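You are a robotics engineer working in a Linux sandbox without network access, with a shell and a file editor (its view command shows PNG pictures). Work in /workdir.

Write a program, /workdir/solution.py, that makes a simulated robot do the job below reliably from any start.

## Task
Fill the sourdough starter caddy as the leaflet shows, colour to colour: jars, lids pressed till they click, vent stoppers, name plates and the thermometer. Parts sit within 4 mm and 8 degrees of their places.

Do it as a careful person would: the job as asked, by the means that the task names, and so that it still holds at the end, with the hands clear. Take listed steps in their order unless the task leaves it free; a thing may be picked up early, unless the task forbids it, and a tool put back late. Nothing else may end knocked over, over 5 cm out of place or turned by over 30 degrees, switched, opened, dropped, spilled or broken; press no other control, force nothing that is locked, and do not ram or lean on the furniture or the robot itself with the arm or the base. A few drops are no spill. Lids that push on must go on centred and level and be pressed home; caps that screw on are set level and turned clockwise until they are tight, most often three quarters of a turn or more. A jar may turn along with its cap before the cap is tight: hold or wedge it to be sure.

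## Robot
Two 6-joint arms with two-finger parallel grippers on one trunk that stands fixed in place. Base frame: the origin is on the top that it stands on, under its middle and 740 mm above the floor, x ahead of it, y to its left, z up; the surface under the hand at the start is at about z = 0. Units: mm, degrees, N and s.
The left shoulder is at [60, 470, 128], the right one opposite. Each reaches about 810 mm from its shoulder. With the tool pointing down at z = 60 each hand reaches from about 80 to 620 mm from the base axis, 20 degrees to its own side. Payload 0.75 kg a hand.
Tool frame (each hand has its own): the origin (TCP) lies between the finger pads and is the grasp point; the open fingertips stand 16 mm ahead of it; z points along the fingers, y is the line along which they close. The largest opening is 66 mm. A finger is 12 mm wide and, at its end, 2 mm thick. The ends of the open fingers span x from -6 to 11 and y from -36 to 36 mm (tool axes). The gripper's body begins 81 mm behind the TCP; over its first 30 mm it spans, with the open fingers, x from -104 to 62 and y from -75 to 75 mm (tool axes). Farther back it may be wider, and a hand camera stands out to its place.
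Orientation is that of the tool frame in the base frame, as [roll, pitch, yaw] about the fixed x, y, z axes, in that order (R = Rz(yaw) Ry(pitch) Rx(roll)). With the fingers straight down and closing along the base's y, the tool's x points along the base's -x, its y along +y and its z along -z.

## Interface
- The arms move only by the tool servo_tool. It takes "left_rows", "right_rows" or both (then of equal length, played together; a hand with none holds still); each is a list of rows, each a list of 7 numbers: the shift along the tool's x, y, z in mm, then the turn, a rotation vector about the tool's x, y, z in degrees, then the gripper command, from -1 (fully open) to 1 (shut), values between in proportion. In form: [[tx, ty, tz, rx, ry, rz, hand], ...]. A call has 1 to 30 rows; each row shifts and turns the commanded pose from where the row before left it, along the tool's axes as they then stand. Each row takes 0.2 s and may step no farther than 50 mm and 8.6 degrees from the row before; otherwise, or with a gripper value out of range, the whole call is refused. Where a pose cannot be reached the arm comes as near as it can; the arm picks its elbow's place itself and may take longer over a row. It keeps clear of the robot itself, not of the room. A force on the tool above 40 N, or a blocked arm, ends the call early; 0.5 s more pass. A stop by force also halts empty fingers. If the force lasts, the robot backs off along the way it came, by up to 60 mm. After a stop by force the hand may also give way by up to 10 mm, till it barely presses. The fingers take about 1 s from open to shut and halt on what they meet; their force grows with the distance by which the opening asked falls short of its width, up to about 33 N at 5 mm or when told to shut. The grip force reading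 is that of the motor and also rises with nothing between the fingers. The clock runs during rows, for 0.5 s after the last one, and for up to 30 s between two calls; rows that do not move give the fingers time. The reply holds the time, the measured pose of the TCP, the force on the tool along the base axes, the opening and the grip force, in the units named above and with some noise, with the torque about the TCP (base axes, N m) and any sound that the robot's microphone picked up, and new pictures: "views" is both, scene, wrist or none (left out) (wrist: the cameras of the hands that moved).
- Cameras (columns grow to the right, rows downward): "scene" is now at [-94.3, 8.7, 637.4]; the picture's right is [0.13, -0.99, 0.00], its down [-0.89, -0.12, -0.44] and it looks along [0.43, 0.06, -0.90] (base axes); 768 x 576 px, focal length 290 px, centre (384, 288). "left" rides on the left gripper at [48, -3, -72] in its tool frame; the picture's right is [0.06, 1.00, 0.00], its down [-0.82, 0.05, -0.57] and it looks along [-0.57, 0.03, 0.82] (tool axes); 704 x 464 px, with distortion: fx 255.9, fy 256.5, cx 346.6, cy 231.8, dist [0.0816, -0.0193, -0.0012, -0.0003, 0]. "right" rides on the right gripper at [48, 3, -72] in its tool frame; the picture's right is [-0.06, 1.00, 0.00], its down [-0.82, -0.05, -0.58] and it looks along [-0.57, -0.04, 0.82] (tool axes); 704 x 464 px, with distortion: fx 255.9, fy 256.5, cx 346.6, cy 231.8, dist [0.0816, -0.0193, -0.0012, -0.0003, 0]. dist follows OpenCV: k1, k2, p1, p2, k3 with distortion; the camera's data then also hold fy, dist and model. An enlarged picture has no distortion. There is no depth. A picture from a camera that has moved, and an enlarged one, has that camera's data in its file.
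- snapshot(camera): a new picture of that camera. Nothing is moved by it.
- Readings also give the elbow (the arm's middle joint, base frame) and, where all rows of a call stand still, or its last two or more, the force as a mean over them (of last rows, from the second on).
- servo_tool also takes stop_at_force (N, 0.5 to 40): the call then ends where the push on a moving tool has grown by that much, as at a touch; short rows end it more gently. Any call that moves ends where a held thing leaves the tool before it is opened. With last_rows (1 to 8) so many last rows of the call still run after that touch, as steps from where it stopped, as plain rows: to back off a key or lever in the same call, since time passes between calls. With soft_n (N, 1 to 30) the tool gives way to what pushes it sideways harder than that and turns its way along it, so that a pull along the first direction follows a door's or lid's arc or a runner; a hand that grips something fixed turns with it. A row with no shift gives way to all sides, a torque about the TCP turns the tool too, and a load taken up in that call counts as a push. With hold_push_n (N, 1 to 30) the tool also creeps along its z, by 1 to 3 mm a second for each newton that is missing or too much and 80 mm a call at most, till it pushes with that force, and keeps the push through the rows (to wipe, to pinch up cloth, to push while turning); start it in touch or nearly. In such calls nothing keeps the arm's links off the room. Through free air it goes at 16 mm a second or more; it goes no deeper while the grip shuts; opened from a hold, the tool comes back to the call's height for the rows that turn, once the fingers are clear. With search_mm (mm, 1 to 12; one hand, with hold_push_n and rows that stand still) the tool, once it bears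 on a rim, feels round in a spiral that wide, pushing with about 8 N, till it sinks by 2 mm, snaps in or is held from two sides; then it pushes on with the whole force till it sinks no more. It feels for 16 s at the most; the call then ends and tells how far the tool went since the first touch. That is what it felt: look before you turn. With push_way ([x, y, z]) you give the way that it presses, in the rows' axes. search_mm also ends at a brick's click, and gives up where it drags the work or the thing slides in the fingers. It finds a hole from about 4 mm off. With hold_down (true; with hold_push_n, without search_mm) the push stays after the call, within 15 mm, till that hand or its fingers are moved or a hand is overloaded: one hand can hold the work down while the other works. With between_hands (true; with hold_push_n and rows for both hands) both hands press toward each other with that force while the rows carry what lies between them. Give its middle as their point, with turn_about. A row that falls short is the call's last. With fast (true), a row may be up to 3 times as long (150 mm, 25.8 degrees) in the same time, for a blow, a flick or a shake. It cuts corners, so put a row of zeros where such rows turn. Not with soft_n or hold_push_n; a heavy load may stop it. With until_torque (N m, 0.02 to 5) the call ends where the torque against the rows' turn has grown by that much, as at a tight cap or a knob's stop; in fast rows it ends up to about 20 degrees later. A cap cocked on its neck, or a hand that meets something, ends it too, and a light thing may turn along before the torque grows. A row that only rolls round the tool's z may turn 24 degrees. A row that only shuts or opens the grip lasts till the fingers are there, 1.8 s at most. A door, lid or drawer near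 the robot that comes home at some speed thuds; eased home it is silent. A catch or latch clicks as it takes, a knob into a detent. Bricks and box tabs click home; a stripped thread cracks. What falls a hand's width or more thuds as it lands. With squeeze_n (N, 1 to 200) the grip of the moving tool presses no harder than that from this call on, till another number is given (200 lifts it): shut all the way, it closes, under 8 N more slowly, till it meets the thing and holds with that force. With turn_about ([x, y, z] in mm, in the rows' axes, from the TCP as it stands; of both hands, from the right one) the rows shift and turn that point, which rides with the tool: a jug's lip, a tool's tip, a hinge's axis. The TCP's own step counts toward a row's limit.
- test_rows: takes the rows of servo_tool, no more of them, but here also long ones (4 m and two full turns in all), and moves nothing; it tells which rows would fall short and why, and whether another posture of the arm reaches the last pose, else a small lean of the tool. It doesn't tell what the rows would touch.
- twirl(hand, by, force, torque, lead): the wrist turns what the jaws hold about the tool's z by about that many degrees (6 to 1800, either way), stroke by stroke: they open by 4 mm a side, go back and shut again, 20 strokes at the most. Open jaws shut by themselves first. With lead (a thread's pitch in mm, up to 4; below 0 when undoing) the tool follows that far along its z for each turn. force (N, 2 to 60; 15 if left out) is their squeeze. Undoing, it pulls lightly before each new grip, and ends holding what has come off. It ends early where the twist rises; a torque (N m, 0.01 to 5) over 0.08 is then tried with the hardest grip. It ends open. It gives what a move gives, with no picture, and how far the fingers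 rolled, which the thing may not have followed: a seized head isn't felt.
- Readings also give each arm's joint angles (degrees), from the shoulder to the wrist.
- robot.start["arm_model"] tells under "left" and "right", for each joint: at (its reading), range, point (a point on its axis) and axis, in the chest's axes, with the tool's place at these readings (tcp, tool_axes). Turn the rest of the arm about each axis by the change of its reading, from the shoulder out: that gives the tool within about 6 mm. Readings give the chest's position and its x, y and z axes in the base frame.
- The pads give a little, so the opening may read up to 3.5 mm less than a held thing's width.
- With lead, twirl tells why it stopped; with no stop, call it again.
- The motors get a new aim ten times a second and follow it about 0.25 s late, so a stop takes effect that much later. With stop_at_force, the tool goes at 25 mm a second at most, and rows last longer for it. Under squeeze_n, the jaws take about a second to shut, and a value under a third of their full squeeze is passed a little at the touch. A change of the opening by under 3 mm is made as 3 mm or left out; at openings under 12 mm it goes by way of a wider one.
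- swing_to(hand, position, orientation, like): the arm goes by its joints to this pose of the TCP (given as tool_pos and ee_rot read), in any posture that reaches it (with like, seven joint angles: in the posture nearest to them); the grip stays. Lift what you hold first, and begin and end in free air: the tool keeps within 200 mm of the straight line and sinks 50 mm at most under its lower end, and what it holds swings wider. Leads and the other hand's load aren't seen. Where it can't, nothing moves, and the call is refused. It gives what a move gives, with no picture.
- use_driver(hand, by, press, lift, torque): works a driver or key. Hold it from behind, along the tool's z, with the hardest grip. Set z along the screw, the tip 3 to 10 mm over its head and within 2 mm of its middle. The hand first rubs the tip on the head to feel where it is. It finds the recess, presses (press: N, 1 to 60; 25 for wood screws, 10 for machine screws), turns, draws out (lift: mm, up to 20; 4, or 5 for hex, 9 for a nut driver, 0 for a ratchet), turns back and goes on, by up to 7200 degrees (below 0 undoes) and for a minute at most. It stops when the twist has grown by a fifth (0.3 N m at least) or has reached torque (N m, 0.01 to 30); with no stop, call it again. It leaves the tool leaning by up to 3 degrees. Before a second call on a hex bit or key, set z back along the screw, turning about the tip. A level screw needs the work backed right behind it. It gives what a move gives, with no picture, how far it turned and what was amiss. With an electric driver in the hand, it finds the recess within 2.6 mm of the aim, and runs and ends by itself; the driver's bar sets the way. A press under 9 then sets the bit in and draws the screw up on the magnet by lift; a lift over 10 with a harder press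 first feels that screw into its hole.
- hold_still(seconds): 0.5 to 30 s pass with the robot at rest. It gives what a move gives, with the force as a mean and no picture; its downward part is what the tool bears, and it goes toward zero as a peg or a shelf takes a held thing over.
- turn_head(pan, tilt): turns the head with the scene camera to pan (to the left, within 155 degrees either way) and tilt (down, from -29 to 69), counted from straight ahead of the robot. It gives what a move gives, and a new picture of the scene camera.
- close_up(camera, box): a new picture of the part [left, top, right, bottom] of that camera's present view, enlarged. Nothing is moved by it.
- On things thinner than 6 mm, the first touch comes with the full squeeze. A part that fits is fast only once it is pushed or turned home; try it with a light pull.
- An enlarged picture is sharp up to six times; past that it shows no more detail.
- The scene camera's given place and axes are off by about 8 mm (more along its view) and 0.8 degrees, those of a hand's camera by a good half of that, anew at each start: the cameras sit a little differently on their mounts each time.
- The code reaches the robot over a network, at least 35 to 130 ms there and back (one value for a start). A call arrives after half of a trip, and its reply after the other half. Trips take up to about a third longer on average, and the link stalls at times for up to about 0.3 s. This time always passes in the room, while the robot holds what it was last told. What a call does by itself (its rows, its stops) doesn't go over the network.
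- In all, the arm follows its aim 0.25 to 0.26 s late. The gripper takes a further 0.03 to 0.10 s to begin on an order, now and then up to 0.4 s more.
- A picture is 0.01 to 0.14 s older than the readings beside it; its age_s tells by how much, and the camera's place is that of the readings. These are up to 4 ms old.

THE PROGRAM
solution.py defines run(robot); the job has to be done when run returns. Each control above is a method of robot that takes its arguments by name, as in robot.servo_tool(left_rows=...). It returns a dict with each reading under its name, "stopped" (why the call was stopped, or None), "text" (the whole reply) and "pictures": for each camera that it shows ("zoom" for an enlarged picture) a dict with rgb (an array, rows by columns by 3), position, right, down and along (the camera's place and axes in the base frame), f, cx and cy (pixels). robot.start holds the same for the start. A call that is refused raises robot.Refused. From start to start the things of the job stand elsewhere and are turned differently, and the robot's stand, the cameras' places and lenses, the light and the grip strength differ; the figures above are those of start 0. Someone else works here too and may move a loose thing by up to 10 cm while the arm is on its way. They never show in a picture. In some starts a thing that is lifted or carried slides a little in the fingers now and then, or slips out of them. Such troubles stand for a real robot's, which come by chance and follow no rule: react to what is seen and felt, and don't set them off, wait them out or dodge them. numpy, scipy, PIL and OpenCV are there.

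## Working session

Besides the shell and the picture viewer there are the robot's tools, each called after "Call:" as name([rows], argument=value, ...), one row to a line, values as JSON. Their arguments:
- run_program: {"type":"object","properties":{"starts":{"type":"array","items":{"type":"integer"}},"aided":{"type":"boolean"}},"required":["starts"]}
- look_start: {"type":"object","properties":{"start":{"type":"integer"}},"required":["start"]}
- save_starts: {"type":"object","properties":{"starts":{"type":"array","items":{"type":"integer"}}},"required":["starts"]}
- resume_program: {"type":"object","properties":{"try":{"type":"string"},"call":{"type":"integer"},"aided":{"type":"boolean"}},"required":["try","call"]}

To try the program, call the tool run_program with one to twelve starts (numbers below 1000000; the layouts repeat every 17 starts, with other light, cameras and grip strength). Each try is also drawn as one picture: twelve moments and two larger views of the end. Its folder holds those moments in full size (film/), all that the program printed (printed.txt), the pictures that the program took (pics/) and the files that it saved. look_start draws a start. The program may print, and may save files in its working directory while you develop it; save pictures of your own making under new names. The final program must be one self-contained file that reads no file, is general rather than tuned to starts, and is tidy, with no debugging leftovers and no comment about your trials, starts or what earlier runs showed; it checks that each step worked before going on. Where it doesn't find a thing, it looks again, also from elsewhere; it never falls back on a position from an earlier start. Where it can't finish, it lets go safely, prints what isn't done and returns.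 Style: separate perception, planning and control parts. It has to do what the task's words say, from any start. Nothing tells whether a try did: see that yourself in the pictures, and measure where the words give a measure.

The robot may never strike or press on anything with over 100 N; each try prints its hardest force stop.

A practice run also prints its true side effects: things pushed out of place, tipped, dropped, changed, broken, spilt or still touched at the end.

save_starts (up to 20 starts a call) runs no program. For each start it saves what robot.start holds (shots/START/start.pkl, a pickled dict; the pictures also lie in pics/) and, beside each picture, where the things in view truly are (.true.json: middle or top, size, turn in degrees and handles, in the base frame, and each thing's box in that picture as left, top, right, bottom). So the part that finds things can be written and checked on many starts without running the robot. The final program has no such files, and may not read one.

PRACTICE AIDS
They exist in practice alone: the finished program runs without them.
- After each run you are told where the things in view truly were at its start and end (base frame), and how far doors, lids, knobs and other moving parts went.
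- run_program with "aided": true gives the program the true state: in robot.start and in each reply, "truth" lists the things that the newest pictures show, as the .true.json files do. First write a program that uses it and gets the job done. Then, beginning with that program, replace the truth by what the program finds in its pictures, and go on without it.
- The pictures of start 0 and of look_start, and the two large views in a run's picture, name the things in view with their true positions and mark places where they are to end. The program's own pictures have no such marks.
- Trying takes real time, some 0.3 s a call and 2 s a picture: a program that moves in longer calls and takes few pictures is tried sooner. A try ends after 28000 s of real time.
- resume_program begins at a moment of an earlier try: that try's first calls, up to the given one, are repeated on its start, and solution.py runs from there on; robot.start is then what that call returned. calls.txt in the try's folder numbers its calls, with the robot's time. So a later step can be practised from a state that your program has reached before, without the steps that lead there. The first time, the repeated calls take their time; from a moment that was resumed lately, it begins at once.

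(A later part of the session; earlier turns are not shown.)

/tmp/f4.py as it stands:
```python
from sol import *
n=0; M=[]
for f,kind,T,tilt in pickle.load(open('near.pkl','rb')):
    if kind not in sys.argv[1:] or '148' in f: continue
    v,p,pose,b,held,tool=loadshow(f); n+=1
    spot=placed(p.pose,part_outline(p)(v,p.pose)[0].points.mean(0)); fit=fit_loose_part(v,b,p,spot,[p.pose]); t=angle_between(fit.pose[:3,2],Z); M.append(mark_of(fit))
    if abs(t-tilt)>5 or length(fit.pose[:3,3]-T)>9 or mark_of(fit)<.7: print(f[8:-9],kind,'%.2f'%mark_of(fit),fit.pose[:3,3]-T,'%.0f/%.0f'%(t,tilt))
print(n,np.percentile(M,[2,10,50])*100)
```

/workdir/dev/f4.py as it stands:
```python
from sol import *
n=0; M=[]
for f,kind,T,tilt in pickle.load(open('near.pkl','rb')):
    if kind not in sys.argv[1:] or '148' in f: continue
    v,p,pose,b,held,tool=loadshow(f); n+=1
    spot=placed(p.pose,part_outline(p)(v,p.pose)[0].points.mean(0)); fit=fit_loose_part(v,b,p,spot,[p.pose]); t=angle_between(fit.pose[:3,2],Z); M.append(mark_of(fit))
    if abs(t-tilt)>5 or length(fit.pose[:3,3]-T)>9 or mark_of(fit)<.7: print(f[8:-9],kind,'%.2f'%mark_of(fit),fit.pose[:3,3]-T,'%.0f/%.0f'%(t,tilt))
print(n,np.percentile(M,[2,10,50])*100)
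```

```bash
cd /workdir; ./build.sh; cd dev; (python3 f4.py stopper plate > /tmp/f4.txt 2>&1 &) ; (python3 s2.py > /tmp/s2.txt 2>&1 &); cd ..; cat src/00_head.py src/10_geometry.py src/12_robot.py src/14_things.py
```

```text
"""Fills the sourdough starter caddy: jars, lids, vent stoppers, name plates, thermometer.

The file has five parts: models (geometry, the robot, the things of the job), perception,
planning, control, and the job itself.  Units are mm, degrees and N.  A pose is a 4 x 4 matrix.
"""
import contextlib
import functools
import itertools
from dataclasses import dataclass, field, replace

import cv2
import numpy as np
from scipy.optimize import least_squares
from scipy.spatial.transform import Rotation

cv2.setNumThreads(1)

# ======================================================================================
# Models: geometry
# ======================================================================================

X, Y, Z = np.eye(3)


def frame(rotation=np.eye(3), position=(0, 0, 0)):
    rotation, position = np.asarray(rotation, float), np.asarray(position, float)
    pose = np.zeros(np.broadcast_shapes(rotation.shape[:-2], position.shape[:-1]) + (4, 4))
    pose[..., :3, :3], pose[..., :3, 3], pose[..., 3, 3] = rotation, position, 1
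    return pose


def shift(offset):
    return frame(position=offset)


def turn(vector):
    """Rotation matrices of rotation vectors."""
    vector = np.asarray(vector, float)
    matrices = Rotation.from_rotvec(np.radians(vector.reshape(-1, 3))).as_matrix()
    return matrices.reshape(vector.shape[:-1] + (3, 3))


def about(axis, angle):
    """Rotation matrices about one unit axis."""
    angle = np.radians(np.asarray(angle, float))[..., None, None]
    cross = np.array([[0, -axis[2], axis[1]], [axis[2], 0, -axis[0]], [-axis[1], axis[0], 0]])
    return np.eye(3) + np.sin(angle) * cross + (1 - np.cos(angle)) * (cross @ cross)


def turn_vector(rotation):
    return np.degrees(Rotation.from_matrix(rotation).as_rotvec())


def turn_between(a, b):
    """The least rotation that takes the direction a to b."""
    return turn(unit(np.cross(a, b)) * angle_between(a, b))


def inverse(pose):
    back = np.swapaxes(pose[..., :3, :3], -1, -2)
    return frame(back, -(back @ pose[..., :3, 3:])[..., 0])


def placed(pose, points):
    """Points given in a pose's frame, in the frame that the pose is given in."""
    points = np.asarray(points, float)
    if points.ndim == 1:
        return pose[..., :3, :3] @ points + pose[..., :3, 3]
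    return points @ np.swapaxes(pose[..., :3, :3], -1, -2) + pose[..., None, :3, 3]


def length(vector):
    return np.linalg.norm(vector, axis=-1)


def unit(vector):
    return vector / (length(vector)[..., None] + 1e-12)


def angle_between(a, b):
    return np.degrees(np.arccos(np.clip((unit(a) * unit(b)).sum(-1), -1, 1)))


def heading(vector):
    return np.degrees(np.arctan2(vector[..., 1], vector[..., 0]))


def difference(pose, other):
    """Shift and turn, as six numbers, that lead from the other pose to this one."""
    return np.r_[pose[:3, 3] - other[:3, 3], turn_vector(pose[:3, :3] @ other[:3, :3].T)]


def close_to(pose, other, distance, angle):
    step = difference(pose, other)
    return length(step[:3]) < distance and length(step[3:]) < angle


def nudged(pose, step):
    return frame(turn(step[..., 3:]) @ pose[:3, :3], pose[:3, 3] + step[..., :3])


def spokes(count):
    """Level unit vectors, evenly spread round the circle."""
    return about(Z, np.arange(count) * 360 / count)[:, :, 0]


def grid(*values):
    return np.array(list(itertools.product(*values)), float)


@dataclass
class Solid:
    """A box (half sizes x, y) or a round piece (foot and top radius) between two heights."""
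    is_round: bool
    a: float
    b: float
    low: float
    high: float
    pose: np.ndarray = field(default_factory=frame)

    def at(self, pose):
        return Solid(self.is_round, self.a, self.b, self.low, self.high, pose @ self.pose)

    def corners(self, count=48):
        if self.is_round:
            ring = spokes(count)
            points = np.r_[self.a * ring + self.low * Z, self.b * ring + self.high * Z]
        else:
            points = grid((-self.a, self.a), (-self.b, self.b), (self.low, self.high))
        return placed(self.pose, points)

    def distance(self, points):
        """Signed distance of points from the solid; a cone counts as a cylinder."""
        local = (points - self.pose[:3, 3]) @ self.pose[:3, :3]
        x, y = local[..., 0], local[..., 1]
        over = np.abs(local[..., 2] - (self.low + self.high) / 2) - (self.high - self.low) / 2
        if self.is_round:
            side = np.sqrt(x * x + y * y) - max(self.a, self.b)
        else:
            side = self._join(np.abs(x) - self.a, np.abs(y) - self.b)
        return self._join(side, over)

    @staticmethod
    def _join(a, b):
        return np.where((a > 0) & (b > 0), np.sqrt(a * a + b * b), np.maximum(a, b))


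def gaps(solids, points, within=150):
    """The distance of points from the nearest of the solids that are near their middle."""
    flat = points.reshape(-1, 3)
    middle = (flat.min(0) + flat.max(0)) / 2
    reach = length(flat - middle).max() + within
    return functools.reduce(np.minimum, (solid.distance(points) for solid in solids if solid.distance(middle) < reach),
                            np.full(points.shape[:-1], float(within)))


def box(half_x, half_y, low, high, x=0, y=0):
    return Solid(False, half_x, half_y, low, high, shift([x, y, 0]))


def drum(radius, low, high, x=0, y=0):
    return Solid(True, radius, radius, low, high, shift([x, y, 0]))


def cone(foot_radius, top_radius, low, high):
    return Solid(True, foot_radius, top_radius, low, high)


# ======================================================================================
# Models: the robot
# ======================================================================================

SHOULDER = {"left": np.array([60, 470, 128.0]), "right": np.array([60, -470, 128.0])}
JOINT_SIGNS = {"left": np.array([-1, 1, 1, -1, 1, -1]), "right": np.ones(6)}
UPPER_ARM, UPPER_ARM_BEND, FOREARM, HAND_LENGTH = 305.85, 11.227, 300.0, 199.7
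FULL_OPENING = 66.0
FINGERTIP = np.array([3.5, 0, 16.0])        # midway between the fingers' ends, tool frame
MAST = drum(32, 0, 500).at(frame(about(Y, -14)))
ROBOT_BASE = [drum(52, 0, 30), MAST] + [drum(radius, 0, height, x, y) for x, y, _ in SHOULDER.values()
                                        for radius, height in ((120, 22), (75, 85), (50, 160))]
# The arms may refuse to go in there.
KEEP_OUT = [replace(MAST, a=46, b=46), drum(60, 0, 100)]
KEEP_OUT += [drum(radius, 0, height, x, y) for x, y, _ in SHOULDER.values() for radius, height in ((115, 92), (65, 160))]


def forward(side, joints):
    """Tool pose, wrist and elbow for waist, shoulder, elbow, forearm, pitch and roll angles."""
    q = np.moveaxis(np.asarray(joints, float), -1, 0)
    waist = about(Z, q[0])
    elbow = SHOULDER[side] + UPPER_ARM * (waist @ about(Y, q[1] + UPPER_ARM_BEND))[..., 2]
    forearm = waist @ about(Y, q[1] + q[2])
    wrist = elbow + FOREARM * forearm[..., 2]
    hand = forearm @ about(Z, q[3]) @ about(Y, q[4]) @ about(Z, q[5])
    return frame(hand, wrist + HAND_LENGTH * hand[..., 2]), wrist, elbow


def backward(side, pose):
    """Joint angles for tool poses; the elbow comes out straight where they are too far."""
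    reach = pose[..., :3, 3] - HAND_LENGTH * pose[..., :3, 2] - SHOULDER[side]
    cosine = (length(reach) ** 2 - UPPER_ARM ** 2 - FOREARM ** 2) / (2 * UPPER_ARM * FOREARM)
    bend = np.arccos(np.clip(cosine, -1, 1))
    lean = (np.arctan2(length(reach[..., :2]), reach[..., 2])
            - np.arctan2(FOREARM * np.sin(bend), UPPER_ARM + FOREARM * np.cos(bend)))
    forearm = about(Z, heading(reach)) @ about(Y, np.degrees(lean + bend))
    hand = np.swapaxes(forearm, -1, -2) @ pose[..., :3, :3]
    return np.stack([heading(reach),
                     np.degrees(lean) - UPPER_ARM_BEND,
                     np.degrees(bend) + UPPER_ARM_BEND,
                     heading(hand[..., 2]),
                     angle_between(hand[..., 2], Z),
                     np.degrees(np.arctan2(hand[..., 2, 1], -hand[..., 2, 0]))], -1)


def jacobian(side, joints, point=(0, 0, 0)):
    """How far a point of the tool moves for a degree at each joint."""
    spots = placed(forward(side, joints + np.r_[np.zeros((1, 6)), 1e-3 * np.eye(6)])[0], point)
    return (spots[1:] - spots[0]).T / 1e-3


class ArmModel:
    """Where the tool and its camera truly are for the joint angles that the motors read."""

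    SPREAD = np.array([1.5, 1, 1, 2, 2.5, 10, 10, 2, 2, 2, 2, 1, 1, 5])

    def __init__(self, side, camera):
        self.side = side
        self.nominal_camera = camera        # in the tool frame, as the robot reports it
        self.camera = camera
        self.errors = np.zeros(14)          # five joint offsets, base shift, tool shift and turn

    def tool(self, joints, errors=None):
        offsets, base, tool = self._split(self.errors if errors is None else errors)
        return base @ forward(self.side, joints + offsets)[0] @ tool

    def joints(self, pose):
        offsets, base, tool = self._split(self.errors)
        return backward(self.side, inverse(base) @ pose @ inverse(tool)) - offsets

    def slopes(self, joints, point):
        offsets, _, tool = self._split(self.errors)
        return jacobian(self.side, joints + offsets, placed(tool, point))

    def calibrate(self, sightings, landmark):
        """Fits the errors to (joints, landmark in the tool frame, its covariance) triples."""
        joints, seen, covariances = map(np.array, zip(*sightings))
        floor = np.diag([0.3] * 3 + [0.1] * 3) ** 2
        weights = np.linalg.inv(np.linalg.cholesky(covariances + floor))

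        def residuals(errors):
            misses = [weight @ difference(pose, landmark)
                      for weight, pose in zip(weights, self.tool(joints, errors) @ seen)]
            return np.r_[np.concatenate(misses), errors / self.SPREAD]

        self.errors = least_squares(residuals, self.errors, loss="soft_l1", f_scale=2).x
        return length((self.tool(joints) @ seen)[:, :3, 3] - landmark[:3, 3])

    @staticmethod
    def _split(errors):
        return np.r_[errors[:5], 0], shift(errors[5:8]), frame(turn(errors[11:]), errors[8:11])


def on_fingers(points, opening):
    """Points given as (x, outward from the inner face, z) on both fingers, in the tool frame."""
    points = np.asarray(points, float) + opening / 2 * Y
    return [points, points * [1, -1, 1]]


def finger_hulls(opening):
    """Corners of convex pieces that cover the fingers as the hand's camera sees them."""
    wedge = [(-1.2, 0, 16), (8.7, 0, 16), (-1.2, 2, 16), (8.7, 2, 16), (24.5, 0, -44),
             (20, 26.2, -40), (-31, 8, -64), (-17, 0, -64), (-17, 38, -64), (25, 37, -62)]
    root = [(x, out, z) for out in (0, 34)
            for x, z in ((25, -45), (31, -52), (32.5, -58), (29, -62), (10, -62))]
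    return on_fingers(wedge, opening) + on_fingers(root, opening)


def hand_balls(opening):
    """Balls (x, y, z, radius) in the tool frame that cover the hand, the fingers' ends first."""
    balls = []
    for back in (0, 7, 15, 24, 35, 48, 62, 78):
        thickness, xs = 2 + 0.43 * back, np.linspace(-1 - 0.36 * back, 9 + 0.26 * back, 3)
        balls += [(x, way * (opening / 2 + out), 16 - back, back / 20)
                  for x in xs for out in (0, thickness) for way in (1, -1)]
    balls += [(x, y, -76, 5) for x in (-14, 14) for y in (-71, -52, -33, 33, 52, 71)]
    balls += [(0, y, -89, 22) for y in (-58, -30, 30, 58)] + [(x, 0, -105, 24) for x in (-14, 14)]
    return np.array(balls + [(52, 0, -88, 28), (-85, 0, -106, 29), (-50, 0, -125, 26), (0, 0, -140, 42)])


# ======================================================================================
# Models: the things of the job
# ======================================================================================

COLOURS = ("red", "yellow", "green", "blue")
STEPS = ("jar", "lid", "stopper", "plate", "thermometer")
BENEATH = {"lid": "jar", "stopper": "lid"}

# The caddy's frame lies on the table under its middle; x runs along the row, y to the tube.
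PLACE_X = (-120.0, -40.0, 40.0, 120.0)
BOARD = box(163, 67, 0, 24)
RING_Y, RING_TOP, RING_INNER, RING_OUTER = 8.0, 40.5, 26.8, 31.0
SLOT_Y, SLOT_TOP, SLOT_INNER, SLOT_OUTER = -50.0, 33.5, (26.75, 3.25), (30.5, 6.5)
TUBE_Y, TUBE_TOP, TUBE_INNER, TUBE_OUTER = 54.0, 64.0, 2.8, 6.8
LID_TOP = 104.0
TUBE_MOUTH = np.array([0, TUBE_Y, TUBE_TOP])

# A part's frame lies in its middle with z up; a plate's face looks along -y.
SHAPES = {
    "jar": [drum(26, -39, 24.2), drum(23.6, 24.2, 39)],
    "lid": [drum(27.5, -9, 4.1), drum(10, 4.1, 9)],
    "stopper": [cone(3.6, 4.8, -13, -9.2), drum(4.8, -9.2, -2), drum(9, -2, 11), cone(9, 7.5, 11, 13)],
    "plate": [box(26, 2.5, -18, 18)],
    "thermometer": [cone(1, 2.45, -59, -55), drum(2.45, -55, 47.5), drum(17, 47.5, 57.2), cone(17, 15.8, 57.2, 58.7)],
}
SUNK_UP_TO = {"jar": -20, "lid": -10, "stopper": -3, "plate": -4, "thermometer": -15}
LID_BORE = 24.5
JAR_BAND, VENT, DIAL_HUB = drum(26.05, -31, 5.8), drum(5.05, 0, 7.3), drum(1.4, 0, 58.7)
JAR_REVERSED = frame(about(X, 180), (JAR_BAND.low + JAR_BAND.high) * Z)       # leaves the band where it is
STEM_TIP, STEM, DIAL, _ = SHAPES["thermometer"]
DIAL_MIDDLE = 53 * Z
STARTER_RADIUS, STARTER_LEVEL = 24.2, {"red": 12, "yellow": 19, "green": 15.5, "blue": 10.5}


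def orientations(tilt, count, sweep=360):
    return list(about(Z, np.arange(count) * sweep / count) @ about(X, tilt))


RESTING = {
    "jar": orientations(0, 1) + orientations(15, 6) + orientations(90, 20) + orientations(50, 12) + orientations(180, 1),
    "lid": orientations(0, 1) + orientations(20, 6) + orientations(90, 16) + orientations(180, 1),
    "stopper": orientations(0, 1) + orientations(85, 16),
    "plate": orientations(0, 18, 180) + orientations(90, 12, 180) + orientations(50, 12),
}
SEAT = {"jar": (RING_Y, 63), "lid": (RING_Y, 100), "stopper": (RING_Y, 111),
        "plate": (SLOT_Y, 42), "thermometer": (TUBE_Y, 83)}

# The two parts boards; x points away from the end with the holders.
MAT = box(149.6, 129.6, 0, 10)
PLATE_HOLDERS = [box(7, 32, 10, 19, x, y) for x in (-125, -70) for y in (-52, 48)]
SOCKETS = [drum(10, 10, 21, -85, y) for y in (-85, -28, 28, 85)] + [drum(8, 10, 52, -40, -115)]

# The leaflet's frame lies in the middle of its foot; its face looks along -x.
LEAFLET, LEAFLET_LEAN = box(2, 210, 0, 297, 2), 27


def aligned(kind, pose, like):
    """Of the poses in which a part looks the same, the one that is turned most like another."""
    if kind == "plate":
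        rotations = pose[:3, :3] @ turn(180 * np.eye(4)[:, 1:])
        return frame(max(rotations, key=lambda rotation: np.trace(rotation.T @ like[:3, :3])), pose[:3, 3])
    return frame(turn_between(like[:3, 2], pose[:3, 2]) @ like[:3, :3], pose[:3, 3])


@dataclass(eq=False)
class Part:
    kind: str
    colour: str = None
    pose: np.ndarray = None     # None while it is not known where the part is
    place: int = None           # its place in the caddy, once it sits there

    def __str__(self):
        return f"{self.colour} {self.kind}" if self.colour else self.kind

    def solids(self):
        return [] if self.pose is None else [solid.at(self.pose) for solid in SHAPES[self.kind]]


class Bench:
    """What is known of the table and of everything on it."""

    def __init__(self):
        self.table = self.caddy = self.leaflet = self.colour_order = None
        self.mats = []
        self.mirages = []       # kinds and places of parts that were seen from afar but were not there
        self.setbacks = []      # hands and tool poses with which something failed
        self.parts = [Part(kind, colour) for kind in ("jar", "lid", "plate") for colour in COLOURS]
        self.parts += [Part("stopper") for _ in COLOURS] + [Part("thermometer")]

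    def slabs(self):
        return [MAT.at(mat) for mat in self.mats] + [BOARD.at(self.caddy)]

    def walls(self):
        """The wall behind the table, and bounds a little way off its sides."""
        table = self.table
        walls = [box(100, 2000, 0, 1000, table.a + 95)] + [box(2000, 100, 0, 1000, 0, way * (table.b + 250)) for way in (1, -1)]
        return [wall.at(table.pose) for wall in walls]

    def mat_rims(self):
        rims = [box(MAT.a, 1, 0, MAT.high, 0, y) for y in (-MAT.b, MAT.b)]
        rims += [box(1, MAT.b, 0, MAT.high, x, 0) for x in (-MAT.a, MAT.a)]
        return [rim.at(mat) for rim in rims for mat in self.mats]

    def fittings(self):
        """Holders, sockets, rings, slots and tubes."""
        steel = [drum(TUBE_OUTER, 0, TUBE_TOP, 0, TUBE_Y)]
        for x in PLACE_X:
            steel += [drum(RING_OUTER, 0, RING_TOP, x, RING_Y), box(*SLOT_OUTER, 0, SLOT_TOP, x, SLOT_Y)]
        groups = zip([self.caddy] + self.mats, (steel, PLATE_HOLDERS, SOCKETS))
        return [solid.at(pose) for pose, solids in groups for solid in solids]

    def others(self, part=None):
        return [solid for other in self.parts if other is not part for solid in other.solids()]

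    def floor(self, points):
        """The height of the table, mat, caddy or fitted lid under points."""
        points = np.asarray(points) * [1, 1, 0] + Z
        lids = [drum(RING_INNER, 0, LID_TOP, x, RING_Y).at(self.caddy)
                for place, x in enumerate(PLACE_X) if self.is_filled("lid", place)]
        return np.max([slab.high * (slab.distance(points) < 0) for slab in self.slabs() + lids], 0)

    def is_on_caddy(self, pose):
        return pose is not None and self.floor(pose[:3, 3]) >= BOARD.high

    def move_caddy(self, pose):
        for part in self.parts:
            if self.is_on_caddy(part.pose):
                part.pose = pose @ inverse(self.caddy) @ part.pose
        self.caddy = pose

    def doubt(self, part):
        """Gives up the pose of a part, and keeps in mind that it misled."""
        self.mirages.append((part.kind, part.pose[:3, 3]))
        part.pose = None

    def slots(self):
        return [self.seat("plate", place) for place in range(len(PLACE_X))]

    def is_filled(self, kind, place):
        return any((part.kind, part.place) == (kind, place) for part in self.parts)

    def is_ready(self, kind, place):
        """Whether what a part sits on is in place."""
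        return kind not in BENEATH or self.is_filled(BENEATH[kind], place)

    def homes(self, kind):
        """The poses in which the caddy or a holder keeps this kind of part standing."""
        holders = [self.mats[0] @ holder.pose @ frame(about(Z, -90), 28 * Z) for holder in PLATE_HOLDERS if kind == "plate"]
        return holders + [self.seat(kind, place) for place in range(len(PLACE_X)) if self.is_ready(kind, place)]

    def seat(self, kind, place):
        x = 0 if kind == "thermometer" else PLACE_X[place]
        return self.caddy @ shift([x, *SEAT[kind]])
```

```bash
cd /workdir; cat src/20_vision.py
```

```text
# ======================================================================================
# Perception: pictures, colours and outlines
# ======================================================================================

def camera_pose(picture):
    u, _, v = np.linalg.svd(np.array([picture[axis] for axis in ("right", "down", "along")]).T)
    return frame(u @ v, picture["position"])


def sample(image, pixels, outside=0):
    flat = pixels.reshape(len(pixels), -1, 2).astype(np.float32)
    values = cv2.remap(image, flat, None, cv2.INTER_LINEAR, borderValue=outside)
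    return values.reshape(pixels.shape[:-1] + image.shape[2:])


def paint(image, pixels, value, rim=0):
    """Fills the convex hull of some pixels, and a rim round it."""
    hull = cv2.convexHull(np.round(np.clip(pixels, -2e4, 2e4) * 8).astype(np.int32))
    cv2.fillConvexPoly(image, hull, value, cv2.LINE_8, 3)
    if rim:
        cv2.polylines(image, [hull], True, value, 2 * rim + 1, cv2.LINE_8, 3)


@dataclass
class View:
    """A picture without distortion, with its lens and the pose of its camera."""
    rgb: np.ndarray
    focal: float
    centre: np.ndarray
    pose: np.ndarray
    blinds: list = field(default_factory=list)      # corners of the robot's pieces in the way
    joints: np.ndarray = None                       # of the arm that carries the camera
    opening: float = FULL_OPENING

    def depth(self, points):
        return (points - self.pose[:3, 3]) @ self.pose[:3, 2]

    def project(self, points):
        local = (points - self.pose[:3, 3]) @ self.pose[:3, :3]
        return self.focal * local[..., :2] / np.maximum(local[..., 2:], 5) + self.centre

    def rays(self, pixels):
        flat = (np.asarray(pixels, float) - self.centre) / self.focal
        return flat @ self.pose[:3, :2].T + self.pose[:3, 2]

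    def at_height(self, pixels, height):
        rays = self.rays(pixels)
        return self.pose[:3, 3] + rays * (height - self.pose[2, 3]) / np.minimum(rays[..., 2:], -1e-3)

    def shows(self, points, margin=0):
        pixels, size = self.project(points), np.array(self.rgb.shape[1::-1])
        return ((pixels >= margin) & (pixels < size - margin)).all(-1) & (self.depth(points) > 20)

    def scale(self, point):
        """Pixels to the mm."""
        return self.focal / max(self.depth(point), 20)

    def around(self, point, radius):
        """The piece of the view that shows the surroundings of a point."""
        size = np.array(self.rgb.shape[1::-1])
        middle, half = self.project(point).clip(0, size), 1.3 * radius * self.scale(point)
        (left, top), (right, bottom) = np.clip([middle - half, middle + half], 0, size).astype(int)
        return replace(self, rgb=self.rgb[top:bottom, left:right].copy(), centre=self.centre - (left, top))

    def shrunk(self, factor):
        rgb = cv2.resize(self.rgb, None, fx=1 / factor, fy=1 / factor, interpolation=cv2.INTER_AREA)
        return replace(self, rgb=rgb, focal=self.focal / factor, centre=(self.centre + 0.5) / factor - 0.5)

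    def cover(self, solids=()):
        """For each pixel, the depth beyond which the robot or one of the solids hides things."""
        cover = np.full(self.rgb.shape[:2], 1e4, np.float32)
        hulls = self.blinds + [solid.corners(16) for solid in solids]
        for corners in sorted(hulls, key=lambda corners: -self.depth(corners).mean()):
            if self.depth(corners).max() > 20:
                paint(cover, self.project(corners), float(self.depth(corners).mean()), rim=2)
        return cover


def colour_gains(view, spots):
    """The gains that even out a camera's colour cast, from spots that are mostly bare table."""
    colours = sample(view.rgb, view.project(spots[view.shows(spots)])).astype(float)
    lit = colours[colours[:, 1] >= np.percentile(colours[:, 1], 45)]
    return np.array([185, 170, 138]) / np.median(lit, 0)


def ramp(value, start, end):
    return np.clip((value - start) / (end - start), 0, 1)


def likeness(rgb, cue):
    """How much each pixel looks like a colour or a material; a full step is 1."""
    red, green, blue = np.moveaxis(np.log(rgb.astype(np.float32) + 8), -1, 0)
    if cue == "red":
        return ramp(red - green, 0.55, 0.85) * ramp(green - blue, 0.6, 0.4)
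    if cue == "yellow":
        return ramp(green - blue, 0.45, 0.85) * ramp(red - green, -0.15, 0)
    if cue == "green":
        return ramp(green - red, 0.15, 0.45) * ramp(green - blue, 0, 0.15)
    if cue == "blue":
        return ramp(blue - red, 0.35, 0.75) * ramp(blue - green, 0.05, 0.2)
    if cue == "shaded blue":
        return ramp(blue - red, 0.1, 0.75) * ramp(blue - green, 0.05, 0.2)
    if cue == "wood":
        return (ramp(red - green, 0.14, 0.3) * ramp(red - green, 0.8, 0.65)
                * ramp(green - blue, 0.7, 0.5) * ramp(green, 5.0, 4.8))
    if cue == "mat":
        return (ramp(blue - red, -0.1, 0.05) * ramp(blue - red, 0.55, 0.4)
                * ramp(green, 5.2, 5.05) * ramp(green, 3.9, 4.15) * ramp(green - blue, 0.15, 0.05))
    if cue == "table":
        return ramp(green - blue, 0.1, 0.16) * ramp(green - blue, 0.42, 0.34) * ramp(green, 4.3, 4.5)
    if cue == "white":
        return 3 * np.minimum(red, blue)
    if cue == "neutral":
        return -7 * (np.abs(red - green) + np.abs(green - blue))
    if cue == "grey":
        return ramp(red - blue, 0.24, 0.16) * ramp(red - blue, -0.07, -0.01) * ramp(green, 4.1, 4.4)
    if cue == "light":
        return 2 * np.maximum(np.maximum(red, green), blue)
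    if cue == "steel":
        return 1.5 * (green + blue)
    if cue == "dark":
        return -2 * np.minimum(np.maximum(red, blue), 4.7)
    raise ValueError(cue)


@dataclass
class Edges:
    """Points on a thing's edges (its own frame) and the picture's normals toward the cue.

    Without a cue, as for glass and steel, the first edge met from outside is meant.
    """
    points: np.ndarray
    normals: np.ndarray
    cue: str = None
    weight: float = 1.0

    def only(self, chosen):
        return replace(self, points=self.points[chosen], normals=self.normals[chosen])


def line(start, end, inward, count):
    start, end = np.asarray(start, float), np.asarray(end, float)
    points = start + (end - start) * (np.arange(count)[:, None] + 0.5) / count
    return np.stack(np.broadcast_arrays(points, unit(end - start), inward), 1)


def circle(centre, radius, inside, count):
    out = spokes(count)
    return np.stack([centre + radius * out, np.cross(Z, out), -out if inside else out], 1)


def drawn_edges(view, pose, curves, cue, weight=1.0):
    """Edges along lines and circles: rows of (point, tangent, way to the cue's side)."""
    points, tangents, inward = np.moveaxis(np.concatenate(curves), 1, 0)
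    pixels, ahead, aside = (view.project(placed(pose, points + 0.1 * step))
                            for step in (0, tangents, inward))
    normals = unit((ahead - pixels)[:, ::-1] * [1, -1])
    return Edges(points, normals * np.sign(((aside - pixels) * normals).sum(1))[:, None], cue, weight)


def silhouette(view, pose, solids, cue, weight=1.0, count=130):
    """Edges along the outline of a group of convex solids."""
    loops = []
    for solid in solids:
        corners = solid.corners()
        pixels = view.project(placed(pose, corners))
        order = cv2.convexHull(pixels.astype(np.float32), returnPoints=False)[:, 0]
        sides = pixels[np.roll(order, -1)] - pixels[order]
        loops.append((corners[order], pixels[order], length(sides), unit(sides[:, ::-1] * [-1, 1])))
    spacing = max(sum(loop[2].sum() for loop in loops) / count, 1.5)
    points, normals = [], []
    for own, (corners, _, sizes, inward) in enumerate(loops):
        ends = np.r_[0, np.cumsum(sizes)]
        part, side = np.modf(np.interp(np.arange(spacing / 2, ends[-1], spacing), ends, range(len(ends))))
        side = side.astype(int) % len(corners)
        spots = corners[side] + part[:, None] * (np.roll(corners, -1, 0)[side] - corners[side])
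        beyond = view.project(placed(pose, spots)) - 0.7 * inward[side]
        free = np.ones(len(spots), bool)
        for other, (_, pixels, _, walls) in enumerate(loops):
            if other != own:
                free &= (((beyond[:, None] - pixels) * walls).sum(-1) < 0).any(1)
        points.append(spots[free])
        normals.append(inward[side][free])
    return Edges(np.concatenate(points), np.concatenate(normals), cue, weight)


def match_edges(view, cover, pose, edges, span):
    """Seeks each edge within span pixels; gives where it lies, whether found, whether in sight."""
    points = placed(pose, edges.points)
    pixels = view.project(points)
    steps = np.arange(-2 * np.ceil(span) - 5, 2 * np.ceil(span) + 6) / 2
    probes = pixels[:, None] + steps[:, None] * edges.normals[:, None]
    clear = sample(cover, probes) > view.depth(points)[:, None]
    clear &= ((probes > 1) & (probes < np.array(view.rgb.shape[1::-1]) - 2)).all(-1)
    rgb = sample(view.rgb, probes).astype(np.float32)
    contrast = length(rgb[:, 6:-2] - rgb[:, 2:-6])
    merit = contrast / (contrast + 30) * (contrast > 7) * (clear[:, 8:] & clear[:, :-8])
    if edges.cue:
        alike = np.array([likeness(rgb, cue) for cue in edges.cue.split(" or ")])
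        merit *= np.clip((alike[..., 8:] - alike[..., :-8]).max(0), 0, 1)
    else:
        merit[:, 5:] *= 1 - 0.8 * ramp(np.maximum.accumulate(contrast * clear[:, :-8], 1)[:, :-5], 9, 22)
    peaks = (contrast[:, 1:-1] >= contrast[:, :-2]) & (contrast[:, 1:-1] > contrast[:, 2:])
    merit = merit[:, 1:-1] * peaks * np.exp(-0.5 * (steps[5:-5] / span) ** 2)
    best, rows = merit.argmax(1), np.arange(len(points))
    before, peak, after = (contrast[rows, best + k] for k in range(3))
    offset = steps[5 + best] + 0.25 * (before - after) / np.minimum(before + after - 2 * peak, -1e-3)
    middle = len(steps) // 2
    in_sight = clear[:, middle - 4] & clear[:, middle + 4] & (view.depth(points) > 25)
    found = in_sight & (merit.max(1) > 0.06)
    return pixels + (offset * found)[:, None] * edges.normals, found, in_sight


def seek(view, outline, poses, offsets, blur, solids=()):
    """Gives each pose the offset at which its outline is seen best; the best poses come first."""
    cover, maps, ranked = view.cover(solids), {}, []
    for pose in poses:
        score, total = 0, 1e-6
        for edges in outline(view, pose):
            if edges.cue not in maps:
                layers = [likeness(view.rgb, cue) for cue in edges.cue.split(" or ")] if edges.cue else cv2.split(view.rgb / np.float32(40))
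                maps[edges.cue] = [cv2.GaussianBlur(layer, (0, 0), blur) for layer in layers]
            stride = len(edges.points) // 40 + 1
            points, normals = placed(pose, edges.points[::stride]) + offsets[:, None], edges.normals[::stride]
            if len(normals):
                pixels = view.project(points)
                steps = [sample(layer, pixels + 1.3 * blur * normals) - sample(layer, pixels - 1.3 * blur * normals)
                         for layer in maps[edges.cue]]
                steps = np.max(steps if edges.cue else np.abs(steps), 0).clip(0, 0.7)
                hidden = (sample(cover, pixels) < view.depth(points)) | ~view.shows(points, 2 * blur + 1)
                score = score + stride * edges.weight * np.where(hidden, 0.15, steps).sum(1)
                total += stride * edges.weight * len(normals)
        ranked.append((np.max(score) / total, shift(offsets[np.argmax(score)]) @ pose))
    return [pose for _, pose in sorted(ranked, key=lambda entry: -entry[0])]


@dataclass
class Fit:
    pose: np.ndarray
    support: float          # share of the edges in sight that the pictures bear out
    in_sight: float         # how many edges are in sight
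    covariance: np.ndarray = None

    @property
    def count(self):
        return self.support * self.in_sight

    @property
    def refuted(self):
        return self.support < 0.5 and self.in_sight > 15


def fit_pose(views, outline, pose, spread, spans, solids=(), axes=np.eye(3), expected=None):
    """Moves a thing till its outline lies on the pictures' edges.

    spread holds the doubt of the expected pose (shift and turn along the axes), spans the
    search widths in pixels from round to round, solids whatever may hide the thing.
    """
    expected = pose if expected is None else expected
    covers = [view.cover(solids) for view in views]
    prior = np.kron(np.eye(2), axes.T) / np.asarray(spread, float)[:, None]
    prior = prior.T @ prior
    for span in spans:
        scale = max(span / 3, 0.7)
        matches = [(view, edges, *match_edges(view, cover, pose, edges, span))
                   for view, cover in zip(views, covers)
                   for edges in outline(view, pose) if len(edges.points)]
        for _ in range(4):
            information, pull = prior.copy(), prior @ difference(expected, pose)
            borne_out, in_sight = 0, 1e-6
            for view, edges, targets, found, visible in matches:
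                points = placed(pose, edges.points)
                pixels = view.project(points)
                misses = ((targets - pixels) * edges.normals).sum(1)
                slopes = ((view.project(points[:, None] + 0.01 * np.eye(3)) - pixels[:, None])
                          * edges.normals[:, None]).sum(-1) / 0.01
                slopes = np.c_[slopes, np.radians(np.cross(points - pose[:3, 3], slopes))]
                weights = edges.weight * found / (1 + (misses / (1.5 * scale)) ** 2) ** 2 / scale ** 2 / 3
                information += slopes.T @ (slopes * weights[:, None])
                pull += slopes.T @ (weights * misses)
                borne_out += edges.weight * (found & (np.abs(misses) < 2 * scale)).sum()
                in_sight += edges.weight * visible.sum()
            pose = nudged(pose, np.linalg.solve(information, pull))
    return Fit(pose, borne_out / in_sight, in_sight, np.linalg.inv(information))


def finger_outline(view, pose):
    curves = []
    for ends, inward, count in (([(-0.2, -0.1, 16), (7.7, -0.1, 16)], Y, 12),
                                ([(-1.2, -0.1, 16), (-25.2, 6.65, -50)], X + Y, 24),
                                ([(8.7, 2, 16), (20, 26.25, -40)], -X, 24)):
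        for points, mirror in zip(on_fingers(ends, view.opening), (1, -1)):
            curves.append(line(*points, inward * [1, mirror, 1], count))
    return [drawn_edges(view, pose, curves, "dark")]


def steel_curves():
    """The upper edges of the caddy's rings, slots and tube."""
    curves = [circle(TUBE_MOUTH, TUBE_OUTER, True, 12)]
    for x in PLACE_X:
        curves += [circle([x, RING_Y, RING_TOP], RING_OUTER, True, 32),
                   circle([x, RING_Y, RING_TOP - 2], RING_INNER, False, 32)]
        slot = np.array([x, SLOT_Y, SLOT_TOP])
        for way, (half, inward) in itertools.product((1, -1), ((SLOT_INNER, 1), (SLOT_OUTER, -1))):
            side, end = slot + way * half[1] * Y, slot + way * half[0] * X
            curves += [line(side - 25 * X, side + 25 * X, way * inward * Y, 6),
                       line(end - (half[1] - 1) * Y, end + (half[1] - 1) * Y, way * inward * X, 2)]
    return curves


def slab_curves(slab, eye, count):
    """The upper edges of a box whose side faces are turned away from the eye, and the others."""
    far, near = [], []
    for out, half, along in ((X, slab.a, slab.b * Y), (-X, slab.a, slab.b * Y),
                             (Y, slab.b, slab.a * X), (-Y, slab.b, slab.a * X)):
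        facing = eye @ out > half
        middle = out * half + (slab.low if facing else slab.high) * Z
        (near if facing else far).append(line(middle - 0.96 * along, middle + 0.96 * along, -out, count))
    return far, near


def slab_outline(view, pose, slab, cue, foot_weight):
    far, near = slab_curves(slab, placed(inverse(pose), view.pose[:3, 3]), 24)
    return [drawn_edges(view, pose, curves, cue, weight)
            for curves, weight in ((far, 1.0), (near, foot_weight)) if curves]


def caddy_outline(view, pose):
    return [drawn_edges(view, pose, steel_curves(), "steel")] + slab_outline(view, pose, BOARD, "wood", 0.1)


def tube_outline(view, pose):
    """The dark hole at the foot of the tube's funnel."""
    return [drawn_edges(view, pose, [circle(TUBE_MOUTH - 1.5 * Z, TUBE_INNER, True, 48)], "dark")]


def mat_outline(view, pose):
    return slab_outline(view, pose, MAT, "neutral", 0.5)


def leaflet_outline(view, pose):
    left, up = LEAFLET.b * Y, 0.35 * LEAFLET.high * Z
    curves = [line(left, -left, Z, 40), line(left, left + up, -Y, 12), line(-left, up - left, Y, 12)]
    return [drawn_edges(view, pose, curves, "neutral")]


def jar_outline(view, pose, colour):
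    eye = placed(inverse(pose), view.pose[:3, 3])
    curves, grazing = [], length(eye[:2]) - JAR_BAND.a < 0.25 * eye[2]
    for height, inward in ((JAR_BAND.high, -Z), (JAR_BAND.low, Z))[:1 if grazing else 2]:
        rim = circle(height * Z, JAR_BAND.a, True, 72)
        rim[:, 2] = inward
        curves.append(rim[spokes(72) @ eye > JAR_BAND.a + 0.03 * length(eye)])
    if length(eye[:2]) > 1.1 * JAR_BAND.a and not grazing:
        for way in (1, -1):
            out = about(Z, heading(eye) + way * np.degrees(np.arccos(JAR_BAND.a / length(eye[:2]))))[:, 0]
            curves.append(line(JAR_BAND.a * out + JAR_BAND.low * Z, JAR_BAND.a * out + JAR_BAND.high * Z, -out, 8))
    outline = [drawn_edges(view, pose, curves, colour), silhouette(view, pose, SHAPES["jar"], None, 0.5)]
    if eye[2] > 0.3 * length(eye):
        starter = circle(STARTER_LEVEL[colour] * Z, STARTER_RADIUS, True, 36)
        outline.append(drawn_edges(view, pose, [starter], "light" if pose[2, 2] > 0.5 else None, 0.7))
    return outline


def mouth_outline(view, pose):
    """The clear glass of a jar, beyond the starter."""
    edges = silhouette(view, pose, SHAPES["jar"], None, count=260)
    return [edges.only(edges.points[:, 2] > 21)]


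def lid_outline(view, pose, colour):
    from_above = placed(inverse(pose), view.pose[:3, 3])[2] > 0
    hole = circle(VENT.high * Z, VENT.a, False, 24) if from_above else circle(-9 * Z, LID_BORE, False, 36)
    return [silhouette(view, pose, SHAPES["lid"], colour), drawn_edges(view, pose, [hole], "light", 0.7)]


def stopper_outline(view, pose, _):
    plug_in_shade = pose[2, 2] > 0.7
    return [silhouette(view, pose, SHAPES["stopper"][2 if plug_in_shade else 0:], "white or neutral")]


def plate_outline(view, pose, colour):
    return [silhouette(view, pose, SHAPES["plate"], "shaded blue" if colour == "blue" else colour)]


def thermometer_outline(view, pose, _):
    edges = silhouette(view, pose, SHAPES["thermometer"], None, count=260)
    dial = edges.points[:, 2] > DIAL.low - 0.1
    outline = [edges.only(dial), replace(edges.only(~dial), weight=0.5)]
    if view.scale(pose[:3, 3]) > 2.5 and angle_between(view.pose[:3, 3] - placed(pose, DIAL.high * Z), pose[:3, 2]) < 70:
        outline.append(drawn_edges(view, pose, [circle(DIAL_HUB.high * Z, DIAL_HUB.a, False, 20)], "light"))
    return outline


def part_outline(part, sunk=False):
    """The outline function of a part; of a sunk one, the lower end is hidden in its holder."""
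    whole = {"jar": jar_outline, "lid": lid_outline, "stopper": stopper_outline,
             "plate": plate_outline, "thermometer": thermometer_outline}[part.kind]
    lowest = SUNK_UP_TO[part.kind] if sunk else -np.inf

    def outline(view, pose):
        groups = [edges.only(edges.points[:, 2] > lowest) for edges in whole(view, pose, part.colour)]
        return [edges for edges in groups if len(edges.points)]

    return outline
```

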